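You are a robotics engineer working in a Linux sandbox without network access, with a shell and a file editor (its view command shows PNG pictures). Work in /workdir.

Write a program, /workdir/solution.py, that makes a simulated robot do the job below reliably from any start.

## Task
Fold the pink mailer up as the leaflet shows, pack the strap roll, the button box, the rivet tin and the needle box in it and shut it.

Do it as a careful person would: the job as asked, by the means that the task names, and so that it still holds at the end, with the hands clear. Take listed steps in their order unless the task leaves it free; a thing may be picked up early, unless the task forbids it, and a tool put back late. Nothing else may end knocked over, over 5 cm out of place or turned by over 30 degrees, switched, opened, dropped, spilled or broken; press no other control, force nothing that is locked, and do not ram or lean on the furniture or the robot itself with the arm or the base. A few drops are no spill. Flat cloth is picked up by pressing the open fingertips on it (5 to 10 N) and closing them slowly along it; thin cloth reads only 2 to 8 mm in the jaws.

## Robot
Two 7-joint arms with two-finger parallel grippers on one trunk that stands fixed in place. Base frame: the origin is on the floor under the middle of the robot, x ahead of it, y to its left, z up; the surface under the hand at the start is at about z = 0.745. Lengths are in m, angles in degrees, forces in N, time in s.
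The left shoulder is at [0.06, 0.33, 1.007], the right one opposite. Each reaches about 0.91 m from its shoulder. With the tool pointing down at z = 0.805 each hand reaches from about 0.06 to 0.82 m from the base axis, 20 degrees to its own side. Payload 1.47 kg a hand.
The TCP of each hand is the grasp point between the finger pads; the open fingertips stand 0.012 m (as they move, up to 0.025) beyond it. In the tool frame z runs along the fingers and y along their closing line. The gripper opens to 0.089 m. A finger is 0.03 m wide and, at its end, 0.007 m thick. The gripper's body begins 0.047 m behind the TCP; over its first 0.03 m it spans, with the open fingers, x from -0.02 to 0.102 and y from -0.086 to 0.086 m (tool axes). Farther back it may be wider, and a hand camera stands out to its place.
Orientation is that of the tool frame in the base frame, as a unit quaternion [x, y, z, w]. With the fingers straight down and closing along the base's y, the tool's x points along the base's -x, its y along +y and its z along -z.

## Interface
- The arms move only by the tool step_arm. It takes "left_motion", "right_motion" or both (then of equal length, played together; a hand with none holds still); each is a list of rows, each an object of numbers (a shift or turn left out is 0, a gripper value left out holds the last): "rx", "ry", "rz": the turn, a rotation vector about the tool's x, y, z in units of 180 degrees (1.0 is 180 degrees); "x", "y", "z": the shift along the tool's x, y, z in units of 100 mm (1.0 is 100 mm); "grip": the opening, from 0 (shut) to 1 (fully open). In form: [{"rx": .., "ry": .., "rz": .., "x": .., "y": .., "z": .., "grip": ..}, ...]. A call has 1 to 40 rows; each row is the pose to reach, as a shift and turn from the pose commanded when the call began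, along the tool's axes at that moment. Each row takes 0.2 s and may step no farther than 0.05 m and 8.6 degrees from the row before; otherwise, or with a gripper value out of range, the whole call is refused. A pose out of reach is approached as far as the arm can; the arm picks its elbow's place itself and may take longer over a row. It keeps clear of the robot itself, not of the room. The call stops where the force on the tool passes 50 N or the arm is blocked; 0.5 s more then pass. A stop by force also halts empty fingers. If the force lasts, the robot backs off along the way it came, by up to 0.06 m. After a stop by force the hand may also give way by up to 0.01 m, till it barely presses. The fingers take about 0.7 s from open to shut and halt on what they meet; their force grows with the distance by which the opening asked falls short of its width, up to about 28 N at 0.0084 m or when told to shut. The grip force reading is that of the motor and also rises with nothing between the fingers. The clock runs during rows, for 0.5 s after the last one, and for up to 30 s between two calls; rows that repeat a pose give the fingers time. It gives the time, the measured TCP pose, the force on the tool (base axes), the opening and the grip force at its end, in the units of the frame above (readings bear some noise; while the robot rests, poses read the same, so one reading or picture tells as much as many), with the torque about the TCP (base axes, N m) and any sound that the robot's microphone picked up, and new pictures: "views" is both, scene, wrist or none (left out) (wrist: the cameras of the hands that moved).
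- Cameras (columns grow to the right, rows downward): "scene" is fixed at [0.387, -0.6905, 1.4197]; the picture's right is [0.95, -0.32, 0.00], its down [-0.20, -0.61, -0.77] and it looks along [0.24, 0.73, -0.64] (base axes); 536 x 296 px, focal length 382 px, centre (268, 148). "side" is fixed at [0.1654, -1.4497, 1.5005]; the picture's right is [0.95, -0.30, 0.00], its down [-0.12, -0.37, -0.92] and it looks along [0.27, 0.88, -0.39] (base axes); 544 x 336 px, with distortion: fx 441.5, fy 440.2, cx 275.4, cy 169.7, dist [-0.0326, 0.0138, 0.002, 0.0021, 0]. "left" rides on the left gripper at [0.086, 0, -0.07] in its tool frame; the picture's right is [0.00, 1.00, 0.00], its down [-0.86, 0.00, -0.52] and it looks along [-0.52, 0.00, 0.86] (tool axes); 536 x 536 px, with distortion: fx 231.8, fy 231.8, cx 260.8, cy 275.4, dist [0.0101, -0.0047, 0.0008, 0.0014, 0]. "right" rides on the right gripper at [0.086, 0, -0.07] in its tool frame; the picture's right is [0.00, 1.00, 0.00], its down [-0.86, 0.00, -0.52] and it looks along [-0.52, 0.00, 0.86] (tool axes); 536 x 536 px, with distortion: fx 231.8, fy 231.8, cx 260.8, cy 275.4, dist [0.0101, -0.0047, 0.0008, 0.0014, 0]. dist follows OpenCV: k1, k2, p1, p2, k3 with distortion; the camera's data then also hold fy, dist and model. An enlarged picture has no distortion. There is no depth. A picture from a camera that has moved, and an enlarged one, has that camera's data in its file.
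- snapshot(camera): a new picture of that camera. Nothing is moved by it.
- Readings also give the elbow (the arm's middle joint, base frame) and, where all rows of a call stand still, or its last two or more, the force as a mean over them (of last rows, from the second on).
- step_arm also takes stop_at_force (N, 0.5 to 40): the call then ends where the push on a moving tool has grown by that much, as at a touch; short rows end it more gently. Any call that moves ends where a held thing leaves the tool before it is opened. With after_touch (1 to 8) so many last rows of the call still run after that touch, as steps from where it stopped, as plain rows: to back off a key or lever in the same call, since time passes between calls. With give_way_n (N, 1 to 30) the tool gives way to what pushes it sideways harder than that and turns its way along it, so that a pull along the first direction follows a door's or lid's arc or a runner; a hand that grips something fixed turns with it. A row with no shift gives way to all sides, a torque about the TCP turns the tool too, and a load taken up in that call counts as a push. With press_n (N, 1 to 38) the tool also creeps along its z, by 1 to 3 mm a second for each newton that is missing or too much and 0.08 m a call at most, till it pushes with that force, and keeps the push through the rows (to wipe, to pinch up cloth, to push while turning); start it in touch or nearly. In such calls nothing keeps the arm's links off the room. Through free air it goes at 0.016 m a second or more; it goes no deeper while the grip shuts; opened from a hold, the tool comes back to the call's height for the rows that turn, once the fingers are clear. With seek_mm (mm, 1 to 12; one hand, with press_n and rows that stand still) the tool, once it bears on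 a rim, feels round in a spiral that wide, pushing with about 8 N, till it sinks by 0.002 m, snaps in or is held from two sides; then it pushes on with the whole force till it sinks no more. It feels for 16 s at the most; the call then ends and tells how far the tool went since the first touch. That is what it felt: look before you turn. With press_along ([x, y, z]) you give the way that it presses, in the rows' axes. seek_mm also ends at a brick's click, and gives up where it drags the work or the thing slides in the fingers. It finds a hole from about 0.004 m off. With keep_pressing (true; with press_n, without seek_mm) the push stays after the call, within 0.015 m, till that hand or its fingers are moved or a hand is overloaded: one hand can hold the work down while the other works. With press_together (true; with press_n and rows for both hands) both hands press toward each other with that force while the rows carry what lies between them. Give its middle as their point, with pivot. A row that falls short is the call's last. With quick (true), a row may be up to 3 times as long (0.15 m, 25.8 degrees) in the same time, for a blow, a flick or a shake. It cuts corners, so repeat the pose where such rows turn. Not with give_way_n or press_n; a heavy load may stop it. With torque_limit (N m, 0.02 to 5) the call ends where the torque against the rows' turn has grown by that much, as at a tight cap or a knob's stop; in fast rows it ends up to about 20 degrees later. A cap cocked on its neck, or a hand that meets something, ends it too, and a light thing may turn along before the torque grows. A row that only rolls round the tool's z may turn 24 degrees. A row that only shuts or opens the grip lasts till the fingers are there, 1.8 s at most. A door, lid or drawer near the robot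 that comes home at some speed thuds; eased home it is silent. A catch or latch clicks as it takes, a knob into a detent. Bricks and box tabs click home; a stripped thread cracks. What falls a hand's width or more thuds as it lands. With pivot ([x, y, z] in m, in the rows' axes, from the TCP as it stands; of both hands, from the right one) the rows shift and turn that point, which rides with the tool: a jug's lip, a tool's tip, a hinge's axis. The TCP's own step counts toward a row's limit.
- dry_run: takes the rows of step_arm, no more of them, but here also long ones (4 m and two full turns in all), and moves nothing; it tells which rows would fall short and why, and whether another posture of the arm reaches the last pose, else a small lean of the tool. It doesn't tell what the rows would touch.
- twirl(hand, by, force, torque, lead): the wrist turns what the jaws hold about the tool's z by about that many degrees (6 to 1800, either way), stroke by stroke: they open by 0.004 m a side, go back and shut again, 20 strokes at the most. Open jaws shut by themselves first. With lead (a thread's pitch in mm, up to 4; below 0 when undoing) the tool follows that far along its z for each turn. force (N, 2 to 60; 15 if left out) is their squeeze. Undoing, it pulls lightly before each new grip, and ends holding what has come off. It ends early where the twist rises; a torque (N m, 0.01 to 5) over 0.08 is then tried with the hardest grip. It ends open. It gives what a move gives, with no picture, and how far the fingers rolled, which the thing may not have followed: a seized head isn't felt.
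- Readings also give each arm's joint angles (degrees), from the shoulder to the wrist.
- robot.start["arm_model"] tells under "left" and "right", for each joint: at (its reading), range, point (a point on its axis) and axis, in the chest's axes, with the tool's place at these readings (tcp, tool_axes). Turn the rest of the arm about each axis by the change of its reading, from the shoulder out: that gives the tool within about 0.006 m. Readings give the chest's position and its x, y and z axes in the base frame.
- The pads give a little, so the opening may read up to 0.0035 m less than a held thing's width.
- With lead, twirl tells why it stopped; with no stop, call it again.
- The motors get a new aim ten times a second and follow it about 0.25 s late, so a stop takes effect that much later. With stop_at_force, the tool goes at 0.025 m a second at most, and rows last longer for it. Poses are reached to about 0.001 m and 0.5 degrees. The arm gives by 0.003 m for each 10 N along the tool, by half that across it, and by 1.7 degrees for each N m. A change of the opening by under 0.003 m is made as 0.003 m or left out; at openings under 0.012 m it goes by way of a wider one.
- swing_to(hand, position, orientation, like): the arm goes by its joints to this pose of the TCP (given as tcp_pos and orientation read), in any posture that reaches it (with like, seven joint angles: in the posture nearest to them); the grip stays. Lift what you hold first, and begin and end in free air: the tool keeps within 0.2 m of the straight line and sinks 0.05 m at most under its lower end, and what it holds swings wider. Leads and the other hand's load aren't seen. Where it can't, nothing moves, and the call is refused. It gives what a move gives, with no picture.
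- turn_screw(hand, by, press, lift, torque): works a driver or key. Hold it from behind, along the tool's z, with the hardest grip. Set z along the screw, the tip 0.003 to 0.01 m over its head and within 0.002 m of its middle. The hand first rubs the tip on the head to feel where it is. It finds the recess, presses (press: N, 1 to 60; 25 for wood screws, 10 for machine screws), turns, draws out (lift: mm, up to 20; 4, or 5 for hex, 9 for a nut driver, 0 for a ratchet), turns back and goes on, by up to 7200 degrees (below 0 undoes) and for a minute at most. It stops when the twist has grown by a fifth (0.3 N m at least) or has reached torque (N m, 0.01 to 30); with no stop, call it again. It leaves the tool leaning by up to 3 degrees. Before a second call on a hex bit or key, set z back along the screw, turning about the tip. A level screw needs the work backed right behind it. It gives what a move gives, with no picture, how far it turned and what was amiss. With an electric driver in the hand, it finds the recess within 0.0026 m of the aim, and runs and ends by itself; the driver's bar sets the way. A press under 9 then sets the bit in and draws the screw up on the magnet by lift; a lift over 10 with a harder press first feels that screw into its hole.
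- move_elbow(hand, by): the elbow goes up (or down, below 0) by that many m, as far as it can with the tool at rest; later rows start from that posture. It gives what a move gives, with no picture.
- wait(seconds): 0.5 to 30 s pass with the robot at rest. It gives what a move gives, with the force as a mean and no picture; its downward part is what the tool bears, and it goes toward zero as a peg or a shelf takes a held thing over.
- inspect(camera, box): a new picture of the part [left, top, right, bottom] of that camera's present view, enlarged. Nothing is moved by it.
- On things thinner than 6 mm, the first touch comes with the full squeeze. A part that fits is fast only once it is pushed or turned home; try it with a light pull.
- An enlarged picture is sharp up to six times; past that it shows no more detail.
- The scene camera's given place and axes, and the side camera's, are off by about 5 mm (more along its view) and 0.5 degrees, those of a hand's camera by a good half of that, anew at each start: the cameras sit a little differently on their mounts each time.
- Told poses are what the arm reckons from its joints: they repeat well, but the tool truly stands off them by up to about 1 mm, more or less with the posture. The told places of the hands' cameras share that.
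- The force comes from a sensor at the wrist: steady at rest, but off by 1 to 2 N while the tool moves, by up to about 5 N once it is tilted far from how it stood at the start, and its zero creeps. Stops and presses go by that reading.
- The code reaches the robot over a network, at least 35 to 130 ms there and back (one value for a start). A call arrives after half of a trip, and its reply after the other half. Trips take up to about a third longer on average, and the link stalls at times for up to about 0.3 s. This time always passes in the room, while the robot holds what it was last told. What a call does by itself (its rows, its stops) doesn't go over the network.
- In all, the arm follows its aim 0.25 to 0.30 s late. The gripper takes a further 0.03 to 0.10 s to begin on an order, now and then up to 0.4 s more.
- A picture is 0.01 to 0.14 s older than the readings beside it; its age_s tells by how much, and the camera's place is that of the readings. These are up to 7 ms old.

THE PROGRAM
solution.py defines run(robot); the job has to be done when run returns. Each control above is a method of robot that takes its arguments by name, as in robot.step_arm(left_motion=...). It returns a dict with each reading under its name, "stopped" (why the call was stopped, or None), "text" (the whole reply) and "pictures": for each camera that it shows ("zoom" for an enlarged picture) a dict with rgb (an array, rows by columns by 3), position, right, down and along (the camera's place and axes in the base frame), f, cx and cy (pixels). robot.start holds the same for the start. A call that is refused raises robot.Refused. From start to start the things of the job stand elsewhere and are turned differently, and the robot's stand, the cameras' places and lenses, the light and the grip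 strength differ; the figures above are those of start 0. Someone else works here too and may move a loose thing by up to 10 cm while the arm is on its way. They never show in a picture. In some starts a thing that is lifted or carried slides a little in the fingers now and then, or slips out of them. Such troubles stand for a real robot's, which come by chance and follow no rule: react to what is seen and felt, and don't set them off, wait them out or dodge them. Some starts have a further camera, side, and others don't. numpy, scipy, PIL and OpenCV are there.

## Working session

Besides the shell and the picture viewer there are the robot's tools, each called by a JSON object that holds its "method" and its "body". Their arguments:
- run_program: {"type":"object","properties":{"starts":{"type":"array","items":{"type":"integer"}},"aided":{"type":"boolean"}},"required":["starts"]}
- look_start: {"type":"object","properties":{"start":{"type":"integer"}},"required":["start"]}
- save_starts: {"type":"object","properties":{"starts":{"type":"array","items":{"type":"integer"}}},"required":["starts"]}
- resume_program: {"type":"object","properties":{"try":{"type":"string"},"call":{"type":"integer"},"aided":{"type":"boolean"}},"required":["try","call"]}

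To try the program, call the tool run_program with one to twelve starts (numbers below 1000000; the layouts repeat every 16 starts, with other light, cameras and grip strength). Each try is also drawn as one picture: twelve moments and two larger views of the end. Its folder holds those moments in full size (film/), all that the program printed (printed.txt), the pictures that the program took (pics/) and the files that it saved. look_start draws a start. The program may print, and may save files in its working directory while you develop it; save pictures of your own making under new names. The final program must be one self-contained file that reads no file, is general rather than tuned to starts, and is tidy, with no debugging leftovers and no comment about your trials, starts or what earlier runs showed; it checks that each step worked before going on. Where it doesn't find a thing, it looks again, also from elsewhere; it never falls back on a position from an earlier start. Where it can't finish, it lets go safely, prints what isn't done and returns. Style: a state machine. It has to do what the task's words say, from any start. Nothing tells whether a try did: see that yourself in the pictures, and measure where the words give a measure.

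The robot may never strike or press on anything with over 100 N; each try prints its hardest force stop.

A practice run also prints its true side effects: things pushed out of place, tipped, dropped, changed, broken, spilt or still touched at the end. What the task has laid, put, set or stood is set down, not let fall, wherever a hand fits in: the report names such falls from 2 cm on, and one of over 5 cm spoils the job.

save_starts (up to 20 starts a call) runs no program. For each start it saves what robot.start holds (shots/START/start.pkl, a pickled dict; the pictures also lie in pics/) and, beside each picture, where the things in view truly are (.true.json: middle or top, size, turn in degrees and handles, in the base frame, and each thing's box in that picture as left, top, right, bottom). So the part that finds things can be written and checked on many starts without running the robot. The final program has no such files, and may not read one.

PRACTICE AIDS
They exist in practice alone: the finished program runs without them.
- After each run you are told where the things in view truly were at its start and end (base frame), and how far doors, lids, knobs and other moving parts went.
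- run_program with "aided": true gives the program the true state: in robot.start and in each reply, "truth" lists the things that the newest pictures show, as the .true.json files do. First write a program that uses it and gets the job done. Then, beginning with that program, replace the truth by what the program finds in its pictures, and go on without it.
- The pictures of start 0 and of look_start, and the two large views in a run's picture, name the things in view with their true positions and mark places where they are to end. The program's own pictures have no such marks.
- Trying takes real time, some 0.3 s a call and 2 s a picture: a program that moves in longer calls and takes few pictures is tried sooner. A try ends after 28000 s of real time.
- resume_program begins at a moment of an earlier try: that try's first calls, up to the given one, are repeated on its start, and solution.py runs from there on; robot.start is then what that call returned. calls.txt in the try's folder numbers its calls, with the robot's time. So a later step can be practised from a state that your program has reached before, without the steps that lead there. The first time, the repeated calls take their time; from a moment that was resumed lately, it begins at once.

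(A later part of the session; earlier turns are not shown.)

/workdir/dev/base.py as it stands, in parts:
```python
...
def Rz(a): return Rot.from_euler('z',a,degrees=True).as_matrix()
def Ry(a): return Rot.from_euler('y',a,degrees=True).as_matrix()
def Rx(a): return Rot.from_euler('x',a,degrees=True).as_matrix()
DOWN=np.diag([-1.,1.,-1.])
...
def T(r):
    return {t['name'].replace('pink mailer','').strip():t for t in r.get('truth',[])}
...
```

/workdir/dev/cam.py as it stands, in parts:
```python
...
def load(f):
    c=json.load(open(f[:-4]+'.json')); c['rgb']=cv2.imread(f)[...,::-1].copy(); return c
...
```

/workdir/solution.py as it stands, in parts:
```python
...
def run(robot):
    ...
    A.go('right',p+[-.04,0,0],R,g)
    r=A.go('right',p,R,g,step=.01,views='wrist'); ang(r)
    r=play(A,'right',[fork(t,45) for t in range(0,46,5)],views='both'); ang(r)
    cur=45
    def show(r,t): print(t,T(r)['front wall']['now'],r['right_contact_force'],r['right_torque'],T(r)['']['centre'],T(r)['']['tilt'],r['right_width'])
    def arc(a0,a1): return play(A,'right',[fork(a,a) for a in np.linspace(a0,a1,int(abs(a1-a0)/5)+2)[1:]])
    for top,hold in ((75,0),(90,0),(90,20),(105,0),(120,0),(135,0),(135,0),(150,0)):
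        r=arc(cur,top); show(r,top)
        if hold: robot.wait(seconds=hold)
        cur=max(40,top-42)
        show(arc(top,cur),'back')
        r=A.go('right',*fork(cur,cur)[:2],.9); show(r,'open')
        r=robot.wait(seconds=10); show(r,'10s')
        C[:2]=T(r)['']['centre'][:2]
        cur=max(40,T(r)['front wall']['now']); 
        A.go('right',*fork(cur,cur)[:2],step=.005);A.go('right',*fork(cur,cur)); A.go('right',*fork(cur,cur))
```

{"method": "resume_program", "body": {"try": "runs/010_start0", "call": 8, "aided": true}}

```text
start 0: the program ran to its end; ended at 214 s after 63 calls; force stops 0; side effects: order box front is still touched; picture: runs/013_start0/film.png
truly, at the start (base frame, m): pink mailer middle [0.556, 0.065, 0.746], turned -90.0 degrees; strap roll middle [0.654, 0.399, 0.76], turned -93.0 degrees; pink mailer inside top [0.56, 0.065, 0.748], turned -90.0 degrees; button box middle [0.565, 0.408, 0.759], turned -99.0 degrees; rivet tin middle [0.653, -0.275, 0.759], turned -88.0 degrees; needle box middle [0.563, -0.274, 0.758], turned -93.0 degrees; pink mailer left front ear middle [0.464, 0.188, 0.746], turned to -0.0 degrees (shut 90.0, open 0.0); pink mailer front wall middle [0.463, 0.065, 0.746], turned to 0.0 degrees (shut 90.0, open 0.0); pink mailer left outer wall middle [0.556, 0.195, 0.746], turned to 0.0 degrees (shut 90.0, open 0.0); pink mailer left wall top middle [0.556, 0.23, 0.746], turned to 0.0 degrees (shut 90.0, open 0.0); pink mailer right front ear middle [0.464, -0.057, 0.746], turned to -0.0 degrees (shut 90.0, open 0.0); pink mailer left inner wall middle [0.556, 0.264, 0.746], turned to 0.0 degrees (shut 90.0, open 0.0); pink mailer right inner wall middle [0.555, -0.134, 0.746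], turned to 0.0 degrees (shut 90.0, open 0.0); pink mailer right wall top middle [0.556, -0.1, 0.746], turned to 0.0 degrees (shut 90.0, open 0.0); pink mailer right outer wall middle [0.556, -0.065, 0.746], turned to 0.0 degrees (shut 90.0, open 0.0); pink mailer left back ear middle [0.647, 0.187, 0.746], turned to 0.0 degrees (shut 90.0, open 0.0)
truly, at the end (base frame, m): pink mailer middle [0.499, 0.054, 0.747], turned -90.0 degrees; strap roll middle [0.654, 0.399, 0.76], turned -93.0 degrees; pink mailer inside top [0.503, 0.054, 0.748], turned -90.0 degrees; button box middle [0.565, 0.408, 0.759], turned -99.0 degrees; rivet tin middle [0.653, -0.275, 0.759], turned -88.0 degrees; needle box middle [0.563, -0.274, 0.758], turned -93.0 degrees; pink mailer front wall middle [0.431, 0.054, 0.777], turned to 78.1 degrees (shut 90.0, open 0.0); pink mailer right front ear middle [0.431, -0.068, 0.776], turned to -0.7 degrees (shut 90.0, open 0.0); pink mailer right outer wall middle [0.499, -0.076, 0.747], turned to 0.0 degrees (shut 90.0, open 0.0); pink mailer right wall top middle [0.499, -0.111, 0.747], turned to -0.0 degrees (shut 90.0, open 0.0); pink mailer left front ear middle [0.431, 0.177, 0.776], turned to -0.7 degrees (shut 90.0, open 0.0); pink mailer back wall middle [0.592, 0.054, 0.746], turned to -0.0 degrees (shut 90.0, open 0.0); pink mailer right inner wall middle [0.499, -0.145, 0.747], turned to 0.0 degrees (shut 90.0, open 0.0); pink mailer left outer wall middle [0.499, 0.184, 0.747], turned to 0.1 degrees (shut 90.0, open 0.0); pink mailer right back ear middle [0.59, -0.068, 0.747], turned to 0.1 degrees (shut 90.0, open 0.0); pink mailer left wall top middle [0.499, 0.219, 0.747], turned to -0.0 degrees (shut 90.0, open 0.0)
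truly, parts that move: pink mailer left front ear turns from 90 (shut) to 0 (open) degrees: -0 at the start, -8.9 to 0.1 on the way, -0.7 at the end; pink mailer front wall turns from 90 (shut) to 0 (open) degrees: 0 at the start, 0 to 141.2 on the way, 78.1 at the end; pink mailer left outer wall turns from 90 (shut) to 0 (open) degrees: 0 at the start, 0 to 0.2 on the way, 0.1 at the end; pink mailer left wall top turns from 90 (shut) to 0 (open) degrees: 0 at the start, 0 to 0 on the way, -0 at the end; pink mailer right front ear turns from 90 (shut) to 0 (open) degrees: -0 at the start, -8.9 to 0.1 on the way, -0.7 at the end; pink mailer left inner wall turns from 90 (shut) to 0 (open) degrees: 0 at the start, 0 to 0 on the way, 0 at the end; pink mailer right inner wall turns from 90 (shut) to 0 (open) degrees: 0 at the start, 0 to 0 on the way, 0 at the end; pink mailer right wall top turns from 90 (shut) to 0 (open) degrees: 0 at the start, 0 to 0 on the way, -0 at the end
[0.05, 0.02, 0.06] [0.482, 0.06, 0.746] 0 0.0795
90 89.3 [0.1, -0.4, 1.1] [0.23, -0.14, -0.01] [0.482, 0.06, 0.747] 0 0.003
back 47.8 [0.0, -0.8, 1.2] [0.05, -0.07, 0.01] [0.482, 0.059, 0.747] 0 0.003
open 43.1 [0.2, -0.4, 0.0] [0.03, 0.03, 0.03] [0.482, 0.059, 0.747] 0 0.0799
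10s 43.1 [0.1, -0.4, 0.0] [0.03, 0.01, 0.02] [0.482, 0.059, 0.747] 0 0.0799
90 88.7 [0.4, 0.1, 1.1] [0.26, -0.17, 0.01] [0.483, 0.059, 0.747] 0 0.003
back 47.9 [-0.1, -0.6, 2.2] [0.12, -0.08, 0.02] [0.482, 0.058, 0.747] 0 0.003
open 47.9 [-0.1, 0.1, 0.1] [0.0, 0.0, -0.01] [0.482, 0.058, 0.747] 0 0.0795
10s 47.9 [-0.2, -0.1, 0.1] [0.01, -0.02, -0.01] [0.482, 0.058, 0.747] 0 0.0795
105 104.0 [0.1, 0.3, 1.0] [-0.05, -0.13, 0.04] [0.482, 0.059, 0.747] 0 0.003
back 62.8 [-0.2, -0.3, 0.3] [0.2, -0.03, 0.14] [0.481, 0.058, 0.747] 0 0.003
open 54.7 [0.1, -0.3, 0.2] [0.04, 0.03, 0.01] [0.482, 0.058, 0.746] 0 0.0795
10s 54.7 [-0.1, -0.4, 0.2] [0.05, 0.0, 0.02] [0.482, 0.058, 0.746] 0 0.0795
120 119.0 [-0.3, -0.2, 1.2] [0.21, -0.05, 0.02] [0.482, 0.059, 0.747] 0 0.0033
back 77.9 [-0.3, -0.8, 1.4] [0.23, -0.12, -0.02] [0.482, 0.058, 0.747] 0 0.003
open 60.6 [-0.3, -0.1, -0.1] [0.02, -0.05, 0.0] [0.483, 0.058, 0.747] 0 0.0799
10s 60.6 [-0.2, -0.2, -0.3] [0.03, -0.05, 0.0] [0.483, 0.058, 0.747] 0 0.0799
135 134.2 [0.3, -0.9, 3.1] [-0.01, -0.1, 0.03] [0.482, 0.057, 0.746] 0 0.003
back 93.0 [0.2, 0.6, 1.9] [-0.11, -0.01, 0.03] [0.482, 0.057, 0.747] 0 0.003
open 68.2 [0.3, 0.0, 0.2] [-0.01, 0.06, 0.0] [0.485, 0.057, 0.746] 0 0.0803
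10s 68.2 [0.3, 0.0, 0.1] [-0.01, 0.06, 0.0] [0.485, 0.057, 0.746] 0 0.0803
135 134.4 [0.4, -0.9, 2.1] [0.13, -0.04, -0.11] [0.485, 0.057, 0.746] 0 0.003
back 92.7 [0.0, -0.2, 0.5] [0.03, -0.01, 0.01] [0.484, 0.057, 0.747] 0 0.003
open 71.5 [-0.2, 0.0, 0.0] [0.0, -0.02, -0.01] [0.485, 0.057, 0.746] 0 0.0799
10s 71.5 [-0.2, 0.0, -0.1] [0.01, -0.02, -0.01] [0.485, 0.057, 0.746] 0 0.0799
SHORT None ['right hand out of reach, approached as far as the arm can: row 16 (row 16: the arm is stretched; short by 0.007 m and 7.0 degrees)']
150 139.9 [2.4, 1.0, 3.9] [-0.2, -0.27, 0.16] [0.488, 0.057, 0.747] 0 0.0037
SHORT None ['right hand out of reach, approached as far as the arm can: row 1 (row 1: the arm is stretched; short by 0.004 m and 3.0 degrees)']
back 141.2 [1.9, 1.4, 3.8] [-0.14, -0.3, 0.18] [0.486, 0.057, 0.747] 0 0.0033
open 77.6 [-0.1, 0.2, 0.2] [-0.04, -0.02, 0.0] [0.502, 0.055, 0.747] 0 0.0795
10s 77.6 [-0.2, 0.2, 0.0] [-0.03, -0.03, 0.0] [0.502, 0.055, 0.747] 0 0.0795
```

```bash
cd /workdir; sed -i 's/for top,hold in .*/for top,hold in ((120,0),(120,5),(120,10),(120,30),(120,60),(120,120),(135,0),(135,30)):/; s/if hold: robot.wait(seconds=hold)/[robot.wait(seconds=min(hold,30)) for _ in range((hold+29)\/\/30)]/; s/cur=max(40,top-42)/cur=top-25/; s/r=robot.wait(seconds=10); show(r,.10s.)/r=robot.wait(seconds=1)/' solution.py
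```

```text
(no output)
```

{"method": "resume_program", "body": {"try": "runs/010_start0", "call": 8, "aided": true}}

```text
start 0: the program ran to its end; ended at 382 s after 72 calls; force stops 0; side effects: order box front is still touched; picture: runs/014_start0/film.png
truly, at the start (base frame, m): pink mailer middle [0.556, 0.065, 0.746], turned -90.0 degrees; strap roll middle [0.654, 0.399, 0.76], turned -93.0 degrees; pink mailer inside top [0.56, 0.065, 0.748], turned -90.0 degrees; button box middle [0.565, 0.408, 0.759], turned -99.0 degrees; rivet tin middle [0.653, -0.275, 0.759], turned -88.0 degrees; needle box middle [0.563, -0.274, 0.758], turned -93.0 degrees; pink mailer left front ear middle [0.464, 0.188, 0.746], turned to -0.0 degrees (shut 90.0, open 0.0); pink mailer front wall middle [0.463, 0.065, 0.746], turned to 0.0 degrees (shut 90.0, open 0.0); pink mailer left outer wall middle [0.556, 0.195, 0.746], turned to 0.0 degrees (shut 90.0, open 0.0); pink mailer left wall top middle [0.556, 0.23, 0.746], turned to 0.0 degrees (shut 90.0, open 0.0); pink mailer right front ear middle [0.464, -0.057, 0.746], turned to -0.0 degrees (shut 90.0, open 0.0); pink mailer left inner wall middle [0.556, 0.264, 0.746], turned to 0.0 degrees (shut 90.0, open 0.0); pink mailer right inner wall middle [0.555, -0.134, 0.746], turned to 0.0 degrees (shut 90.0, open 0.0); pink mailer right wall top middle [0.556, -0.1, 0.746], turned to 0.0 degrees (shut 90.0, open 0.0); pink mailer right outer wall middle [0.556, -0.065, 0.746], turned to 0.0 degrees (shut 90.0, open 0.0); pink mailer left back ear middle [0.647, 0.187, 0.746], turned to 0.0 degrees (shut 90.0, open 0.0)
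truly, at the end (base frame, m): pink mailer middle [0.513, 0.055, 0.747], turned -90.0 degrees; strap roll middle [0.654, 0.399, 0.76], turned -93.0 degrees; pink mailer inside top [0.517, 0.055, 0.748], turned -90.0 degrees; button box middle [0.565, 0.408, 0.759], turned -99.0 degrees; rivet tin middle [0.653, -0.275, 0.759], turned -88.0 degrees; needle box middle [0.563, -0.274, 0.758], turned -93.0 degrees; pink mailer front wall middle [0.446, 0.055, 0.777], turned to 79.8 degrees (shut 90.0, open 0.0); pink mailer right front ear middle [0.446, -0.067, 0.776], turned to -0.4 degrees (shut 90.0, open 0.0); pink mailer right outer wall middle [0.514, -0.075, 0.747], turned to 0.1 degrees (shut 90.0, open 0.0); pink mailer right wall top middle [0.514, -0.109, 0.747], turned to -0.0 degrees (shut 90.0, open 0.0); pink mailer left front ear middle [0.446, 0.178, 0.776], turned to -0.4 degrees (shut 90.0, open 0.0); pink mailer back wall middle [0.606, 0.056, 0.747], turned to -0.0 degrees (shut 90.0, open 0.0); pink mailer right inner wall middle [0.514, -0.144, 0.747], turned to -0.0 degrees (shut 90.0, open 0.0); pink mailer right back ear middle [0.605, -0.067, 0.747], turned to 0.2 degrees (shut 90.0, open 0.0); pink mailer left outer wall middle [0.513, 0.185, 0.747], turned to 0.0 degrees (shut 90.0, open 0.0); pink mailer left wall top middle [0.513, 0.22, 0.747], turned to -0.0 degrees (shut 90.0, open 0.0)
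truly, parts that move: pink mailer left front ear turns from 90 (shut) to 0 (open) degrees: -0 at the start, -0.4 to 0.1 on the way, -0.4 at the end; pink mailer front wall turns from 90 (shut) to 0 (open) degrees: 0 at the start, 0 to 134.6 on the way, 79.8 at the end; pink mailer left outer wall turns from 90 (shut) to 0 (open) degrees: 0 at the start, 0 to 0.2 on the way, 0 at the end; pink mailer left wall top turns from 90 (shut) to 0 (open) degrees: 0 at the start, 0 to 0 on the way, -0 at the end; pink mailer right front ear turns from 90 (shut) to 0 (open) degrees: -0 at the start, -0.4 to 0.1 on the way, -0.4 at the end; pink mailer left inner wall turns from 90 (shut) to 0 (open) degrees: 0 at the start, 0 to 0 on the way, 0 at the end; pink mailer right inner wall turns from 90 (shut) to 0 (open) degrees: 0 at the start, 0 to 0 on the way, -0 at the end; pink mailer right wall top turns from 90 (shut) to 0 (open) degrees: 0 at the start, -0.1 to 0 on the way, -0 at the end
 |  | ([0.482, 0.063, 0.747], -89.0, 0) R [0.3672, 0.0227, 0.755] [-0.3, -0.4, -0.1] L [0.4501, 0.3501, 0.9497] [-0.2, -0.1, 0.0]  
 | bw=2 fw=36 | ([0.486, 0.061, 0.749], -90.0, 2) R [0.3763, 0.0228, 0.7909] [-0.5, -0.4, 2.1] L [0.45, 0.3501, 0.9497] [-0.2, -0.1, 0.0]  
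120 119.3 [-0.5, -0.1, 1.7] [0.04, -0.02, -0.04] [0.482, 0.061, 0.746] 0 0.003
back 94.5 [-0.2, -0.6, 2.8] [-0.08, -0.02, -0.01] [0.482, 0.061, 0.746] 0 0.003
open 59.6 [-0.2, -0.1, 0.0] [0.02, -0.02, 0.0] [0.495, 0.061, 0.747] 0 0.0799
120 119.5 [-0.6, -0.3, 1.6] [-0.18, -0.06, -0.04] [0.496, 0.059, 0.747] 0 0.0033
back 94.9 [0.2, 0.1, 0.5] [0.11, -0.08, 0.03] [0.494, 0.059, 0.747] 0 0.003
open 69.2 [0.2, 0.1, 0.0] [0.0, 0.05, 0.0] [0.498, 0.06, 0.747] 0 0.0795
120 119.6 [-0.6, -1.0, 2.4] [-0.03, -0.02, 0.01] [0.498, 0.059, 0.746] 0 0.003
back 94.9 [0.2, 0.1, 1.6] [0.02, -0.04, -0.06] [0.497, 0.059, 0.747] 0 0.003
open 70.5 [0.1, 0.1, -0.2] [0.0, 0.02, 0.02] [0.5, 0.059, 0.747] 0 0.0795
120 119.6 [-0.2, -0.4, 1.3] [-0.08, -0.02, -0.05] [0.5, 0.058, 0.747] 0 0.003
back 94.8 [0.1, -0.3, 1.7] [-0.14, -0.06, -0.04] [0.499, 0.059, 0.746] 0 0.003
open 70.5 [0.0, -0.4, -0.1] [0.05, 0.0, -0.01] [0.502, 0.059, 0.746] 0 0.0799
120 119.3 [0.1, -0.7, 2.9] [0.01, -0.02, 0.0] [0.501, 0.058, 0.746] 0 0.003
back 94.7 [-0.2, -1.5, 3.4] [0.26, -0.01, 0.04] [0.501, 0.058, 0.746] 0 0.003
open 70.5 [0.3, -0.1, 0.2] [0.02, 0.04, -0.01] [0.504, 0.058, 0.746] 0 0.0799
120 119.3 [-0.1, -0.4, 0.8] [0.14, -0.1, -0.05] [0.504, 0.057, 0.747] 0 0.003
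back 94.8 [-0.2, 0.6, -0.6] [-0.1, -0.07, 0.05] [0.503, 0.057, 0.747] 0 0.003
open 70.5 [-0.5, 0.4, -0.7] [-0.07, -0.07, 0.01] [0.507, 0.057, 0.747] 0 0.0803
135 134.6 [0.2, 0.0, 3.1] [-0.1, 0.05, 0.02] [0.507, 0.057, 0.746] 0 0.003
back 109.8 [0.2, -0.9, 1.4] [0.26, 0.03, -0.02] [0.506, 0.057, 0.747] 0 0.003
open 73.8 [0.0, 0.2, -1.0] [-0.04, 0.04, 0.0] [0.511, 0.057, 0.747] 0 0.0799
135 134.3 [0.7, 0.5, 0.5] [-0.12, -0.06, 0.08] [0.511, 0.056, 0.747] 0 0.003
back 109.9 [-0.6, -0.3, 1.3] [0.22, -0.02, 0.03] [0.511, 0.055, 0.747] 0 0.003
open 79.8 [-0.6, 0.1, -0.7] [-0.01, -0.06, 0.0] [0.514, 0.055, 0.747] 0 0.0799
```

```bash
cd /workdir
cat > dev/kin.py <<'E'
import numpy as np,pickle
from scipy.spatial.transform import Rotation as Rot
M=pickle.load(open('/workdir/shots/0/start.pkl','rb'))['arm_model']
CH=np.array([0,0,1.007])
def rod(a,t):
    K=np.array([[0,-a[2],a[1]],[a[2],0,-a[0]],[-a[1],a[0],0]]); return np.eye(3)+np.sin(t)*K+(1-np.cos(t))*K@K
class Kin:
    def __init__(s,h):
        m=M[h]; s.q0=np.radians(m['at']); s.P=np.array(m['point'])+CH; s.A=np.array(m['axis']); s.A/=np.linalg.norm(s.A,axis=1)[:,None]
        s.t=np.array(m['tcp'])+CH; s.R=Rot.from_matrix(np.array(m['tool_axes']).T).as_matrix(); s.lim=np.radians(m['range'])
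    def fk(s,q):
        R=np.eye(3);t=np.zeros(3);P=[];A=[]
        for i in range(7):
            p=R@s.P[i]+t;a=R@s.A[i];P.append(p);A.append(a)
            r=rod(a,q[i]-s.q0[i]);R=r@R;t=r@(t-p)+p
        return R@s.t+t,R@s.R,np.array(P),np.array(A)
    def ik(s,p,R,q,n=60,up=.02):
        q=q.copy()
        for k in range(n):
            t,r,P,A=s.fk(q)
            e=np.r_[p-t,.25*Rot.from_matrix(R@r.T).as_rotvec()]
            J=np.vstack([np.cross(A,t-P).T,.25*A.T])
            if np.linalg.norm(e)<2e-4 and k>2:break
            Ji=J.T@np.linalg.inv(J@J.T+1e-4*np.eye(6))
            g=np.zeros(7);g[:3]=np.cross(A[:3],P[3]-P[:3])[:,2]*up*10
            g+=np.clip(s.lim[:,0]+.25-q,0,1)*.3-np.clip(q-s.lim[:,1]+.25,0,1)*.3
            dq=Ji@e+(np.eye(7)-Ji@J)@g*(k<n-10)
            q=np.clip(q+dq*min(1,.2/max(1e-9,abs(dq).max())),s.lim[:,0]+.03,s.lim[:,1]-.03)
        return q,np.linalg.norm(e)
    def caps(s,q):
        t,R,P,A=s.fk(q)
        return [(P[1],P[2],.06),(P[2],P[3],.06),(P[3],P[4]-A[4]*np.sign(A[4]@(P[4]-P[3]))*.25,.055),(P[4]-A[4]*np.sign(A[4]@(P[4]-P[3]))*.25,P[4],.048),(P[4],t-R[:,2]*.24,.05),(t-R[:,2]*.24,t-R[:,2]*.13,.045),
          (t+R@[0,.022,-.08],t+R@[0,.022,-.13],.037),(t+R@[0,-.022,-.08],t+R@[0,-.022,-.13],.037),(t+R@[0,0,-.04],t+R@[0,0,.01],.018),(t+R@[.09,0,-.079],t+R@[.04,0,-.115],.018)]
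def segd(a,b,c,d):
    t=np.linspace(0,1,9)[:,None]
    return np.linalg.norm((a+(b-a)*t)[:,None]-(c+(d-c)*t)[None],axis=2).min()
K={h:Kin(h) for h in('left','right')}
def gap(ql,qr):
    return min((segd(a,b,c,d)-r-s,i,j) for i,(a,b,r) in enumerate(K['left'].caps(ql)) for j,(c,d,s) in enumerate(K['right'].caps(qr)))
def orient(z,x):
    z=np.array(z,float);z/=np.linalg.norm(z);x=np.array(x,float);x-=z*(x@z);x/=np.linalg.norm(x);return np.column_stack([x,np.cross(z,x),z])
E
cat > /tmp/t.py <<'E'
import sys; sys.path.insert(0,'dev')
from kin import *
from base import Rx,Ry,Rz,DOWN
np.set_printoptions(precision=3,suppress=True,linewidth=150)
k=K['right']
print(k.fk(np.radians([42.2, 59.1, -39.2, 24.5, 28.7, 91.5, -154.0]))[0])
print(k.fk(np.radians([-92.8, 96.1, 91.6, 132.1, -93.4, 95.4, -140.9]))[0])
# blocked case of run 007
ql,e=K['left'].ik(np.array([.6032,.1072,.7752]),Rx(-30)@Rz(90)@DOWN,K['left'].q0);print(np.degrees(ql),e)
for p in ([.4407,.0808,.8749],[.4939,.0857,.8777]):
    qr,e=k.ik(np.array(p),Ry(-4)@Rz(-84)@DOWN,k.q0);print(np.degrees(qr),e,gap(ql,qr))
def S(a):return np.sin(np.radians(a))
def C(a):return np.cos(np.radians(a))
print('front wall')
for edge,y in((.25,0),(.25,.05),(.4,-.15),(.4,0),(.4,.085),(.29,-.13)):
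  for beta in (0,25):
    h,s=('left',1) if y>0 else('right',-1)
    q=K[h].q0.copy();q[6]=-1.2;o=[]
    for t in (90,65,45,65,90,120,135,140,145):
        e=np.array([-C(t),0,S(t)]);z=-e*C(beta)-np.array([0,s,0])*S(beta)
        p=np.array([edge+.089-.0615,y+s*.055,.7465])+e*.0375-z*.024
        q,er=K[h].ik(p,orient(z,[0,-s,0]),q);o.append(round(er*1000))
        if t==45:q45=np.degrees(q).round()
    print(edge,y,beta,o,q45,np.degrees(q).round())
print('back ear')
for x,y in((.34,0),(.42,-.15),(.42,0),(.42,.085),(.47,0),(.47,-.15)):
  for beta,yaw in ((35,0),(35,20),(45,0)):
    h,s=('right',-1) if y>0 else('left',1)
    q=K[h].q0.copy();q[6]=1.5;o=[]
    for t,roll in ((90,0),(60,0),(30,8),(0,13),(30,8),(60,0),(90,0),(120,0),(140,0)):
        B=Rz(s*yaw*max(0,1-t/60))@Rx(s*roll)
        e=np.array([C(t),0,S(t)]);l=np.array([0,s,0]);z=-e*C(beta)-l*S(beta)
        p=np.array([x,y,.7465+.23*S(roll)])+B@(np.array([.0615,0,0])+e*.034+l*.13-z*.024)
        q,er=K[h].ik(p,B@orient(z,l),q);o.append(round(er*1000))
        if t==0:q0=np.degrees(q).round()
    print(x,y,beta,yaw,o,q0,np.degrees(q).round())
E
python3 /tmp/t.py
```

```text
[0.667 0.045 1.022]
[ 0.471 -0.421  0.757]
[  48.308   43.658  -41.613  103.034   72.36    59.99  -122.537] 0.00010220294458395926
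[ 85.949  27.073 -42.954 105.836  19.275  52.384 -60.939] 6.063812039042272e-05 (np.float64(-0.00750516038465418), 3, 4)
[ 81.058  36.493 -45.777  94.097  26.773  58.329 -68.019] 2.5436040864849145e-05 (np.float64(9.424530304733003e-05), 3, 4)
front wall
0.25 0 0 [0, 0, 0, 0, 0, 0, 0, 0, 0] [ 84.  -2.  -5. 160. -79.  45.  60.] [ 57.  44. -31. 101.  39.  98. -84.]
0.25 0 25 [0, 14, 0, 14, 0, 0, 0, 0, 0] [106.  30. -12. 177.  43. -62. -37.] [ 151.  -47. -128.  122.   10.   65.  -59.]
0.25 0.05 0 [0, 0, 0, 0, 0, 0, 0, 0, 0] [ 60. -11.  17. 170. -81.  41.  60.] [ 55.  41. -34. 107.  35.  97. -88.]
0.25 0.05 25 [0, 122, 26, 126, 0, 0, 0, 0, 0] [ 75.  39.   8. 179.  39. -84. -41.] [ 143.  -46. -127.  125.    7.   68.  -61.]
0.4 -0.15 0 [0, 0, 0, 0, 0, 0, 0, 0, 0] [  65.   -8.  -40.  165. -135.   30.   63.] [ 31.  60. -32.  72.  28. 112. -95.]
0.4 -0.15 25 [0, 0, 0, 0, 0, 0, 0, 0, 0] [ 128.  -45. -129.  177.   -7.  -63. -117.] [ 150.  -59. -139.   87.    0.   93.  -66.]
0.4 0 0 [0, 0, 0, 0, 0, 0, 0, 0, 0] [132.  46. -70. 159.   4. -12. -19.] [ 32.  69. -21.  49.  35. 118. -75.]
0.4 0 25 [0, 0, 0, 0, 0, 0, 0, 0, 0] [ 136.   51.  -75.  154.  160.   33. -173.] [ 39.  60. -37.  77.  60. 111. -87.]
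0.4 0.085 0 [0, 0, 0, 0, 0, 0, 0, 0, 0] [  86.   -1.  -48.  158. -120.   31.   62.] [ 33.  62. -28.  65.  32. 114. -87.]
0.4 0.085 25 [0, 0, 0, 0, 0, 0, 0, 0, 0] [ 150.  -48. -127.  172.    9.  -72. -111.] [ 160.  -57. -143.   86.    7.   90.  -64.]
0.29 -0.13 0 [0, 0, 14, 0, 0, 0, 0, 0, 0] [  46.  -23.    6.  179. -104.   33.   59.] [ 49.  45. -39. 105.  30.  99. -97.]
0.29 -0.13 25 [0, 85, 75, 72, 0, 0, 0, 0, 0] [ 15.  56.  11. 179.  -4. -93. -83.] [   3.   63.    1.   85. -153.  -87.   91.]
back ear
0.34 0 35 0 [0, 0, 0, 0, 0, 0, 0, 0, 0] [ 159.  -64. -146.   80.   23.  106.  144.] [122.  20. -86. 172. 161.  56. -39.]
0.34 0 35 20 [0, 0, 0, 0, 0, 0, 0, 0, 0] [ 141.  -47. -144.  114.   33.   87.  136.] [ 91.   0. -67. 170. 159.  49. -60.]
0.34 0 45 0 [0, 0, 0, 0, 0, 0, 0, 0, 0] [ 152.  -57. -144.   93.   26.   95.  142.] [  95.  -96. -122.  175.   10.  -48.   -2.]
0.42 -0.15 35 0 [0, 0, 0, 12, 131, 401, 545, 653, 706] [ 10.  94.  27.  15.  40. 122. 164.] [ 46. 116.   1.  -1. -11. 162. 105.]
0.42 -0.15 35 20 [0, 0, 0, 0, 0, 0, 0, 0, 0] [ 29.  55. -26.  90.  80. 114. 131.] [ 91.  27. -45. 141. 172.  39. -39.]
0.42 -0.15 45 0 [0, 0, 0, 0, 0, 0, 0, 0, 0] [ 24.  73. -25.  54.  82. 121. 143.] [ 78.  26. -39. 144. 159.  53. -37.]
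0.42 0 35 0 [0, 0, 0, 0, 0, 0, 0, 0, 0] [  7.  86. -25.  28.  74. 140. 144.] [ 68.  14. -47. 157. 150.  51. -46.]
0.42 0 35 20 [0, 0, 0, 0, 0, 0, 0, 0, 0] [ 21.  59. -37.  89.  70. 127. 120.] [ 66.  13. -46. 157. 150.  50. -47.]
0.42 0 45 0 [0, 0, 0, 0, 0, 0, 0, 0, 0] [ 162.  -70. -149.   64.   28.  108.  148.] [ 102.  -96. -109.  162.   24.  -41.   -5.]
0.42 0.085 35 0 [0, 0, 0, 2, 198, 331, 480, 608, 686] [  5.  90.  16.  21.  46. 127. 158.] [ 29. 116.   4.  -1.  33. 160. 132.]
0.42 0.085 35 20 [0, 0, 0, 0, 0, 0, 0, 0, 0] [ 27.  56. -32.  91.  76. 120. 126.] [ 81.  20. -44. 150. 165.  45. -44.]
0.42 0.085 45 0 [0, 0, 0, 0, 0, 0, 0, 0, 0] [ 21.  71. -29.  59.  78. 126. 137.] [ 69.  22. -40. 151. 150.  58. -39.]
0.47 0 35 0 [0, 0, 0, 39, 0, 392, 548, 679, 758] [ -5.  95.  43.  14.  18. 131. 162.] [ 52. 116.  27.  -1. -31. 164.  51.]
0.47 0 35 20 [0, 0, 0, 0, 0, 0, 0, 0, 0] [ 13.  65. -31.  74.  73. 127. 129.] [ 58.  19. -40. 149. 145.  50. -41.]
0.47 0 45 0 [0, 0, 0, 6, 154, 311, 466, 604, 696] [ -4.  93.  15.  16.  46. 128. 158.] [ 34. 116.  30.  -1.  43. 160. 103.]
0.47 -0.15 35 0 [0, 0, 11, 46, 11, 413, 609, 720, 775] [  7.  98.  69.  13.   1. 118. 171.] [ 88. 116.  19.  -1. -60. 140.  51.]
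0.47 -0.15 35 20 [0, 0, 0, 0, 0, 0, 0, 0, 0] [ 23.  62. -22.  75.  80. 114. 138.] [ 80.  30. -40. 133. 165.  38. -36.]
0.47 -0.15 45 0 [0, 0, 0, 13, 0, 0, 0, 0, 0] [ 10.  85.   4.  28.  62. 115. 158.] [ 34.  25.  -1. 134. 153.  44. -48.]
```

```bash
cd /workdir; ls -la . dev runs; cat dev/base.py; nproc; free -g
```

```text
.:
total 40
drwxr-xr-x  7 agent agent 4096 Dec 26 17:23 .
drwxr-xr-x 22 root  root  4096 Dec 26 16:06 ..
drwxr-xr-x  2 agent agent 4096 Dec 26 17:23 dev
drwxr-xr-x  2 agent agent 4096 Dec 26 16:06 pics
drwxr-xr-x 15 agent agent 4096 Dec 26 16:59 runs
drwxr-xr-x 18 agent agent 4096 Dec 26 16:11 shots
-rw-r--r--  1 agent agent 4474 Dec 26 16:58 solution.py
drwxr-xr-x  3 agent agent 4096 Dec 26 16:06 start0

dev:
total 24
drwxr-xr-x 2 agent agent 4096 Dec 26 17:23 .
drwxr-xr-x 7 agent agent 4096 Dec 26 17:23 ..
-rw-r--r-- 1 agent agent 2801 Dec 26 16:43 base.py
-rw-r--r-- 1 agent agent  891 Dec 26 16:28 cam.py
-rw-r--r-- 1 agent agent 2409 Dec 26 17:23 kin.py
-rw-r--r-- 1 agent agent  651 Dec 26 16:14 mont.py

runs:
total 60
drwxr-xr-x 15 agent agent 4096 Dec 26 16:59 .
drwxr-xr-x  7 agent agent 4096 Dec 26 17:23 ..
drwxr-xr-x  4 agent agent 4096 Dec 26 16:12 002_start0
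drwxr-xr-x  4 agent agent 4096 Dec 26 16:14 003_start0
drwxr-xr-x  4 agent agent 4096 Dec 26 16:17 004_start0
drwxr-xr-x  4 agent agent 4096 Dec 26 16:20 005_start0
drwxr-xr-x  4 agent agent 4096 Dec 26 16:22 006_start0
drwxr-xr-x  4 agent agent 4096 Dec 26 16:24 007_start0
drwxr-xr-x  4 agent agent 4096 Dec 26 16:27 008_start0
drwxr-xr-x  4 agent agent 4096 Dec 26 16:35 009_start0
drwxr-xr-x  4 agent agent 4096 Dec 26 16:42 010_start0
drwxr-xr-x  4 agent agent 4096 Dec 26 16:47 011_start0
drwxr-xr-x  4 agent agent 4096 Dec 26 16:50 012_start0
drwxr-xr-x  4 agent agent 4096 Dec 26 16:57 013_start0
drwxr-xr-x  4 agent agent 4096 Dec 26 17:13 014_start0
import numpy as np, cv2, json, pickle
from scipy.spatial.transform import Rotation as Rot, Slerp

def Rz(a): return Rot.from_euler('z',a,degrees=True).as_matrix()
def Ry(a): return Rot.from_euler('y',a,degrees=True).as_matrix()
def Rx(a): return Rot.from_euler('x',a,degrees=True).as_matrix()
DOWN=np.diag([-1.,1.,-1.])
class Arms:
    def __init__(s,robot):
        s.r=robot; s.last=robot.start
        s.p={h:np.array(robot.start[h+'_tcp_pos'],float) for h in('left','right')}
        s.R={h:Rot.from_quat(robot.start[h+'_orientation']).as_matrix() for h in('left','right')}
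    def rows(s,h,poses):
        out=[]
        for p,R,g in poses:
            d=s.R[h].T@(p-s.p[h])*10; v=Rot.from_matrix(s.R[h].T@R).as_rotvec()/np.pi
            r=dict(x=d[0],y=d[1],z=d[2],rx=v[0],ry=v[1],rz=v[2])
            if g is not None:r['grip']=g
            out.append({k:float(x) for k,x in r.items()})
        return out
    def line(s,h,p,R,g=None,step=.04):
        p=np.array(p,float)
        a=np.degrees(Rot.from_matrix(s.R[h].T@R).magnitude())
        n=int(max(1,np.ceil(np.linalg.norm(p-s.p[h])/step),np.ceil(a/8)))
        sl=Slerp([0,1],Rot.from_matrix([s.R[h],R]))
        return [(s.p[h]+(p-s.p[h])*t,sl(t).as_matrix(),g) for t in np.arange(1,n+1)/n]
    def go(s,h,p,R,g=None,step=.04,**k):
        ps=s.line(h,p,R,g,step)
        for i in range(0,len(ps),40):
            c=ps[i:i+40]
            s.last=s.r.step_arm(**{h+'_motion':s.rows(h,c)},**k)
            s.p[h],s.R[h]=c[-1][:2]
            if s.last['stopped'] or 'out of reach' in s.last['text']:
                if 'as was asked' not in (s.last['stopped'] or ''): print('SHORT',s.last['stopped'],[l for l in s.last['text'].split('\n') if 'reach' in l])
                s.p[h]=np.array(s.last[h+'_tcp_pos']);s.R[h]=Rot.from_quat(s.last[h+'_orientation']).as_matrix()
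                break
        return s.last
def T(r):
    return {t['name'].replace('pink mailer','').strip():t for t in r.get('truth',[])}
def ang(r,tag=''):
    t=T(r)
    s=' '.join(''.join(w[0] for w in n.split())+'=%.0f'%x['now'] for n,x in sorted(t.items()) if 'now' in x and abs(x['now'])>.5)
    b=t.get('')
    print(tag,'|',s,'|',b and (b['centre'],b['yaw'],b['tilt']),'R',r['right_tcp_pos'],r['right_contact_force'],'L',r['left_tcp_pos'],r['left_contact_force'],(r['stopped'] or '')[:20],r.get('sound',''))
def play(A,h,ps,**k):
    for i in range(0,len(ps),40):
        c=ps[i:i+40]
        A.last=r=A.r.step_arm(**{h+'_motion':A.rows(h,c)},**k)
        A.p[h],A.R[h]=c[-1][:2]
        if r['stopped'] or 'out of reach' in r['text']:
            print('SHORT',r['stopped'],[l for l in r['text'].split('\n') if 'reach' in l])
            A.p[h]=np.array(r[h+'_tcp_pos']);A.R[h]=Rot.from_quat(r[h+'_orientation']).as_matrix()
            break
    return r
2
               total        used        free      shared  buff/cache   available
Mem:               3           0           3           0           0           3
Swap:              0           0           0
```

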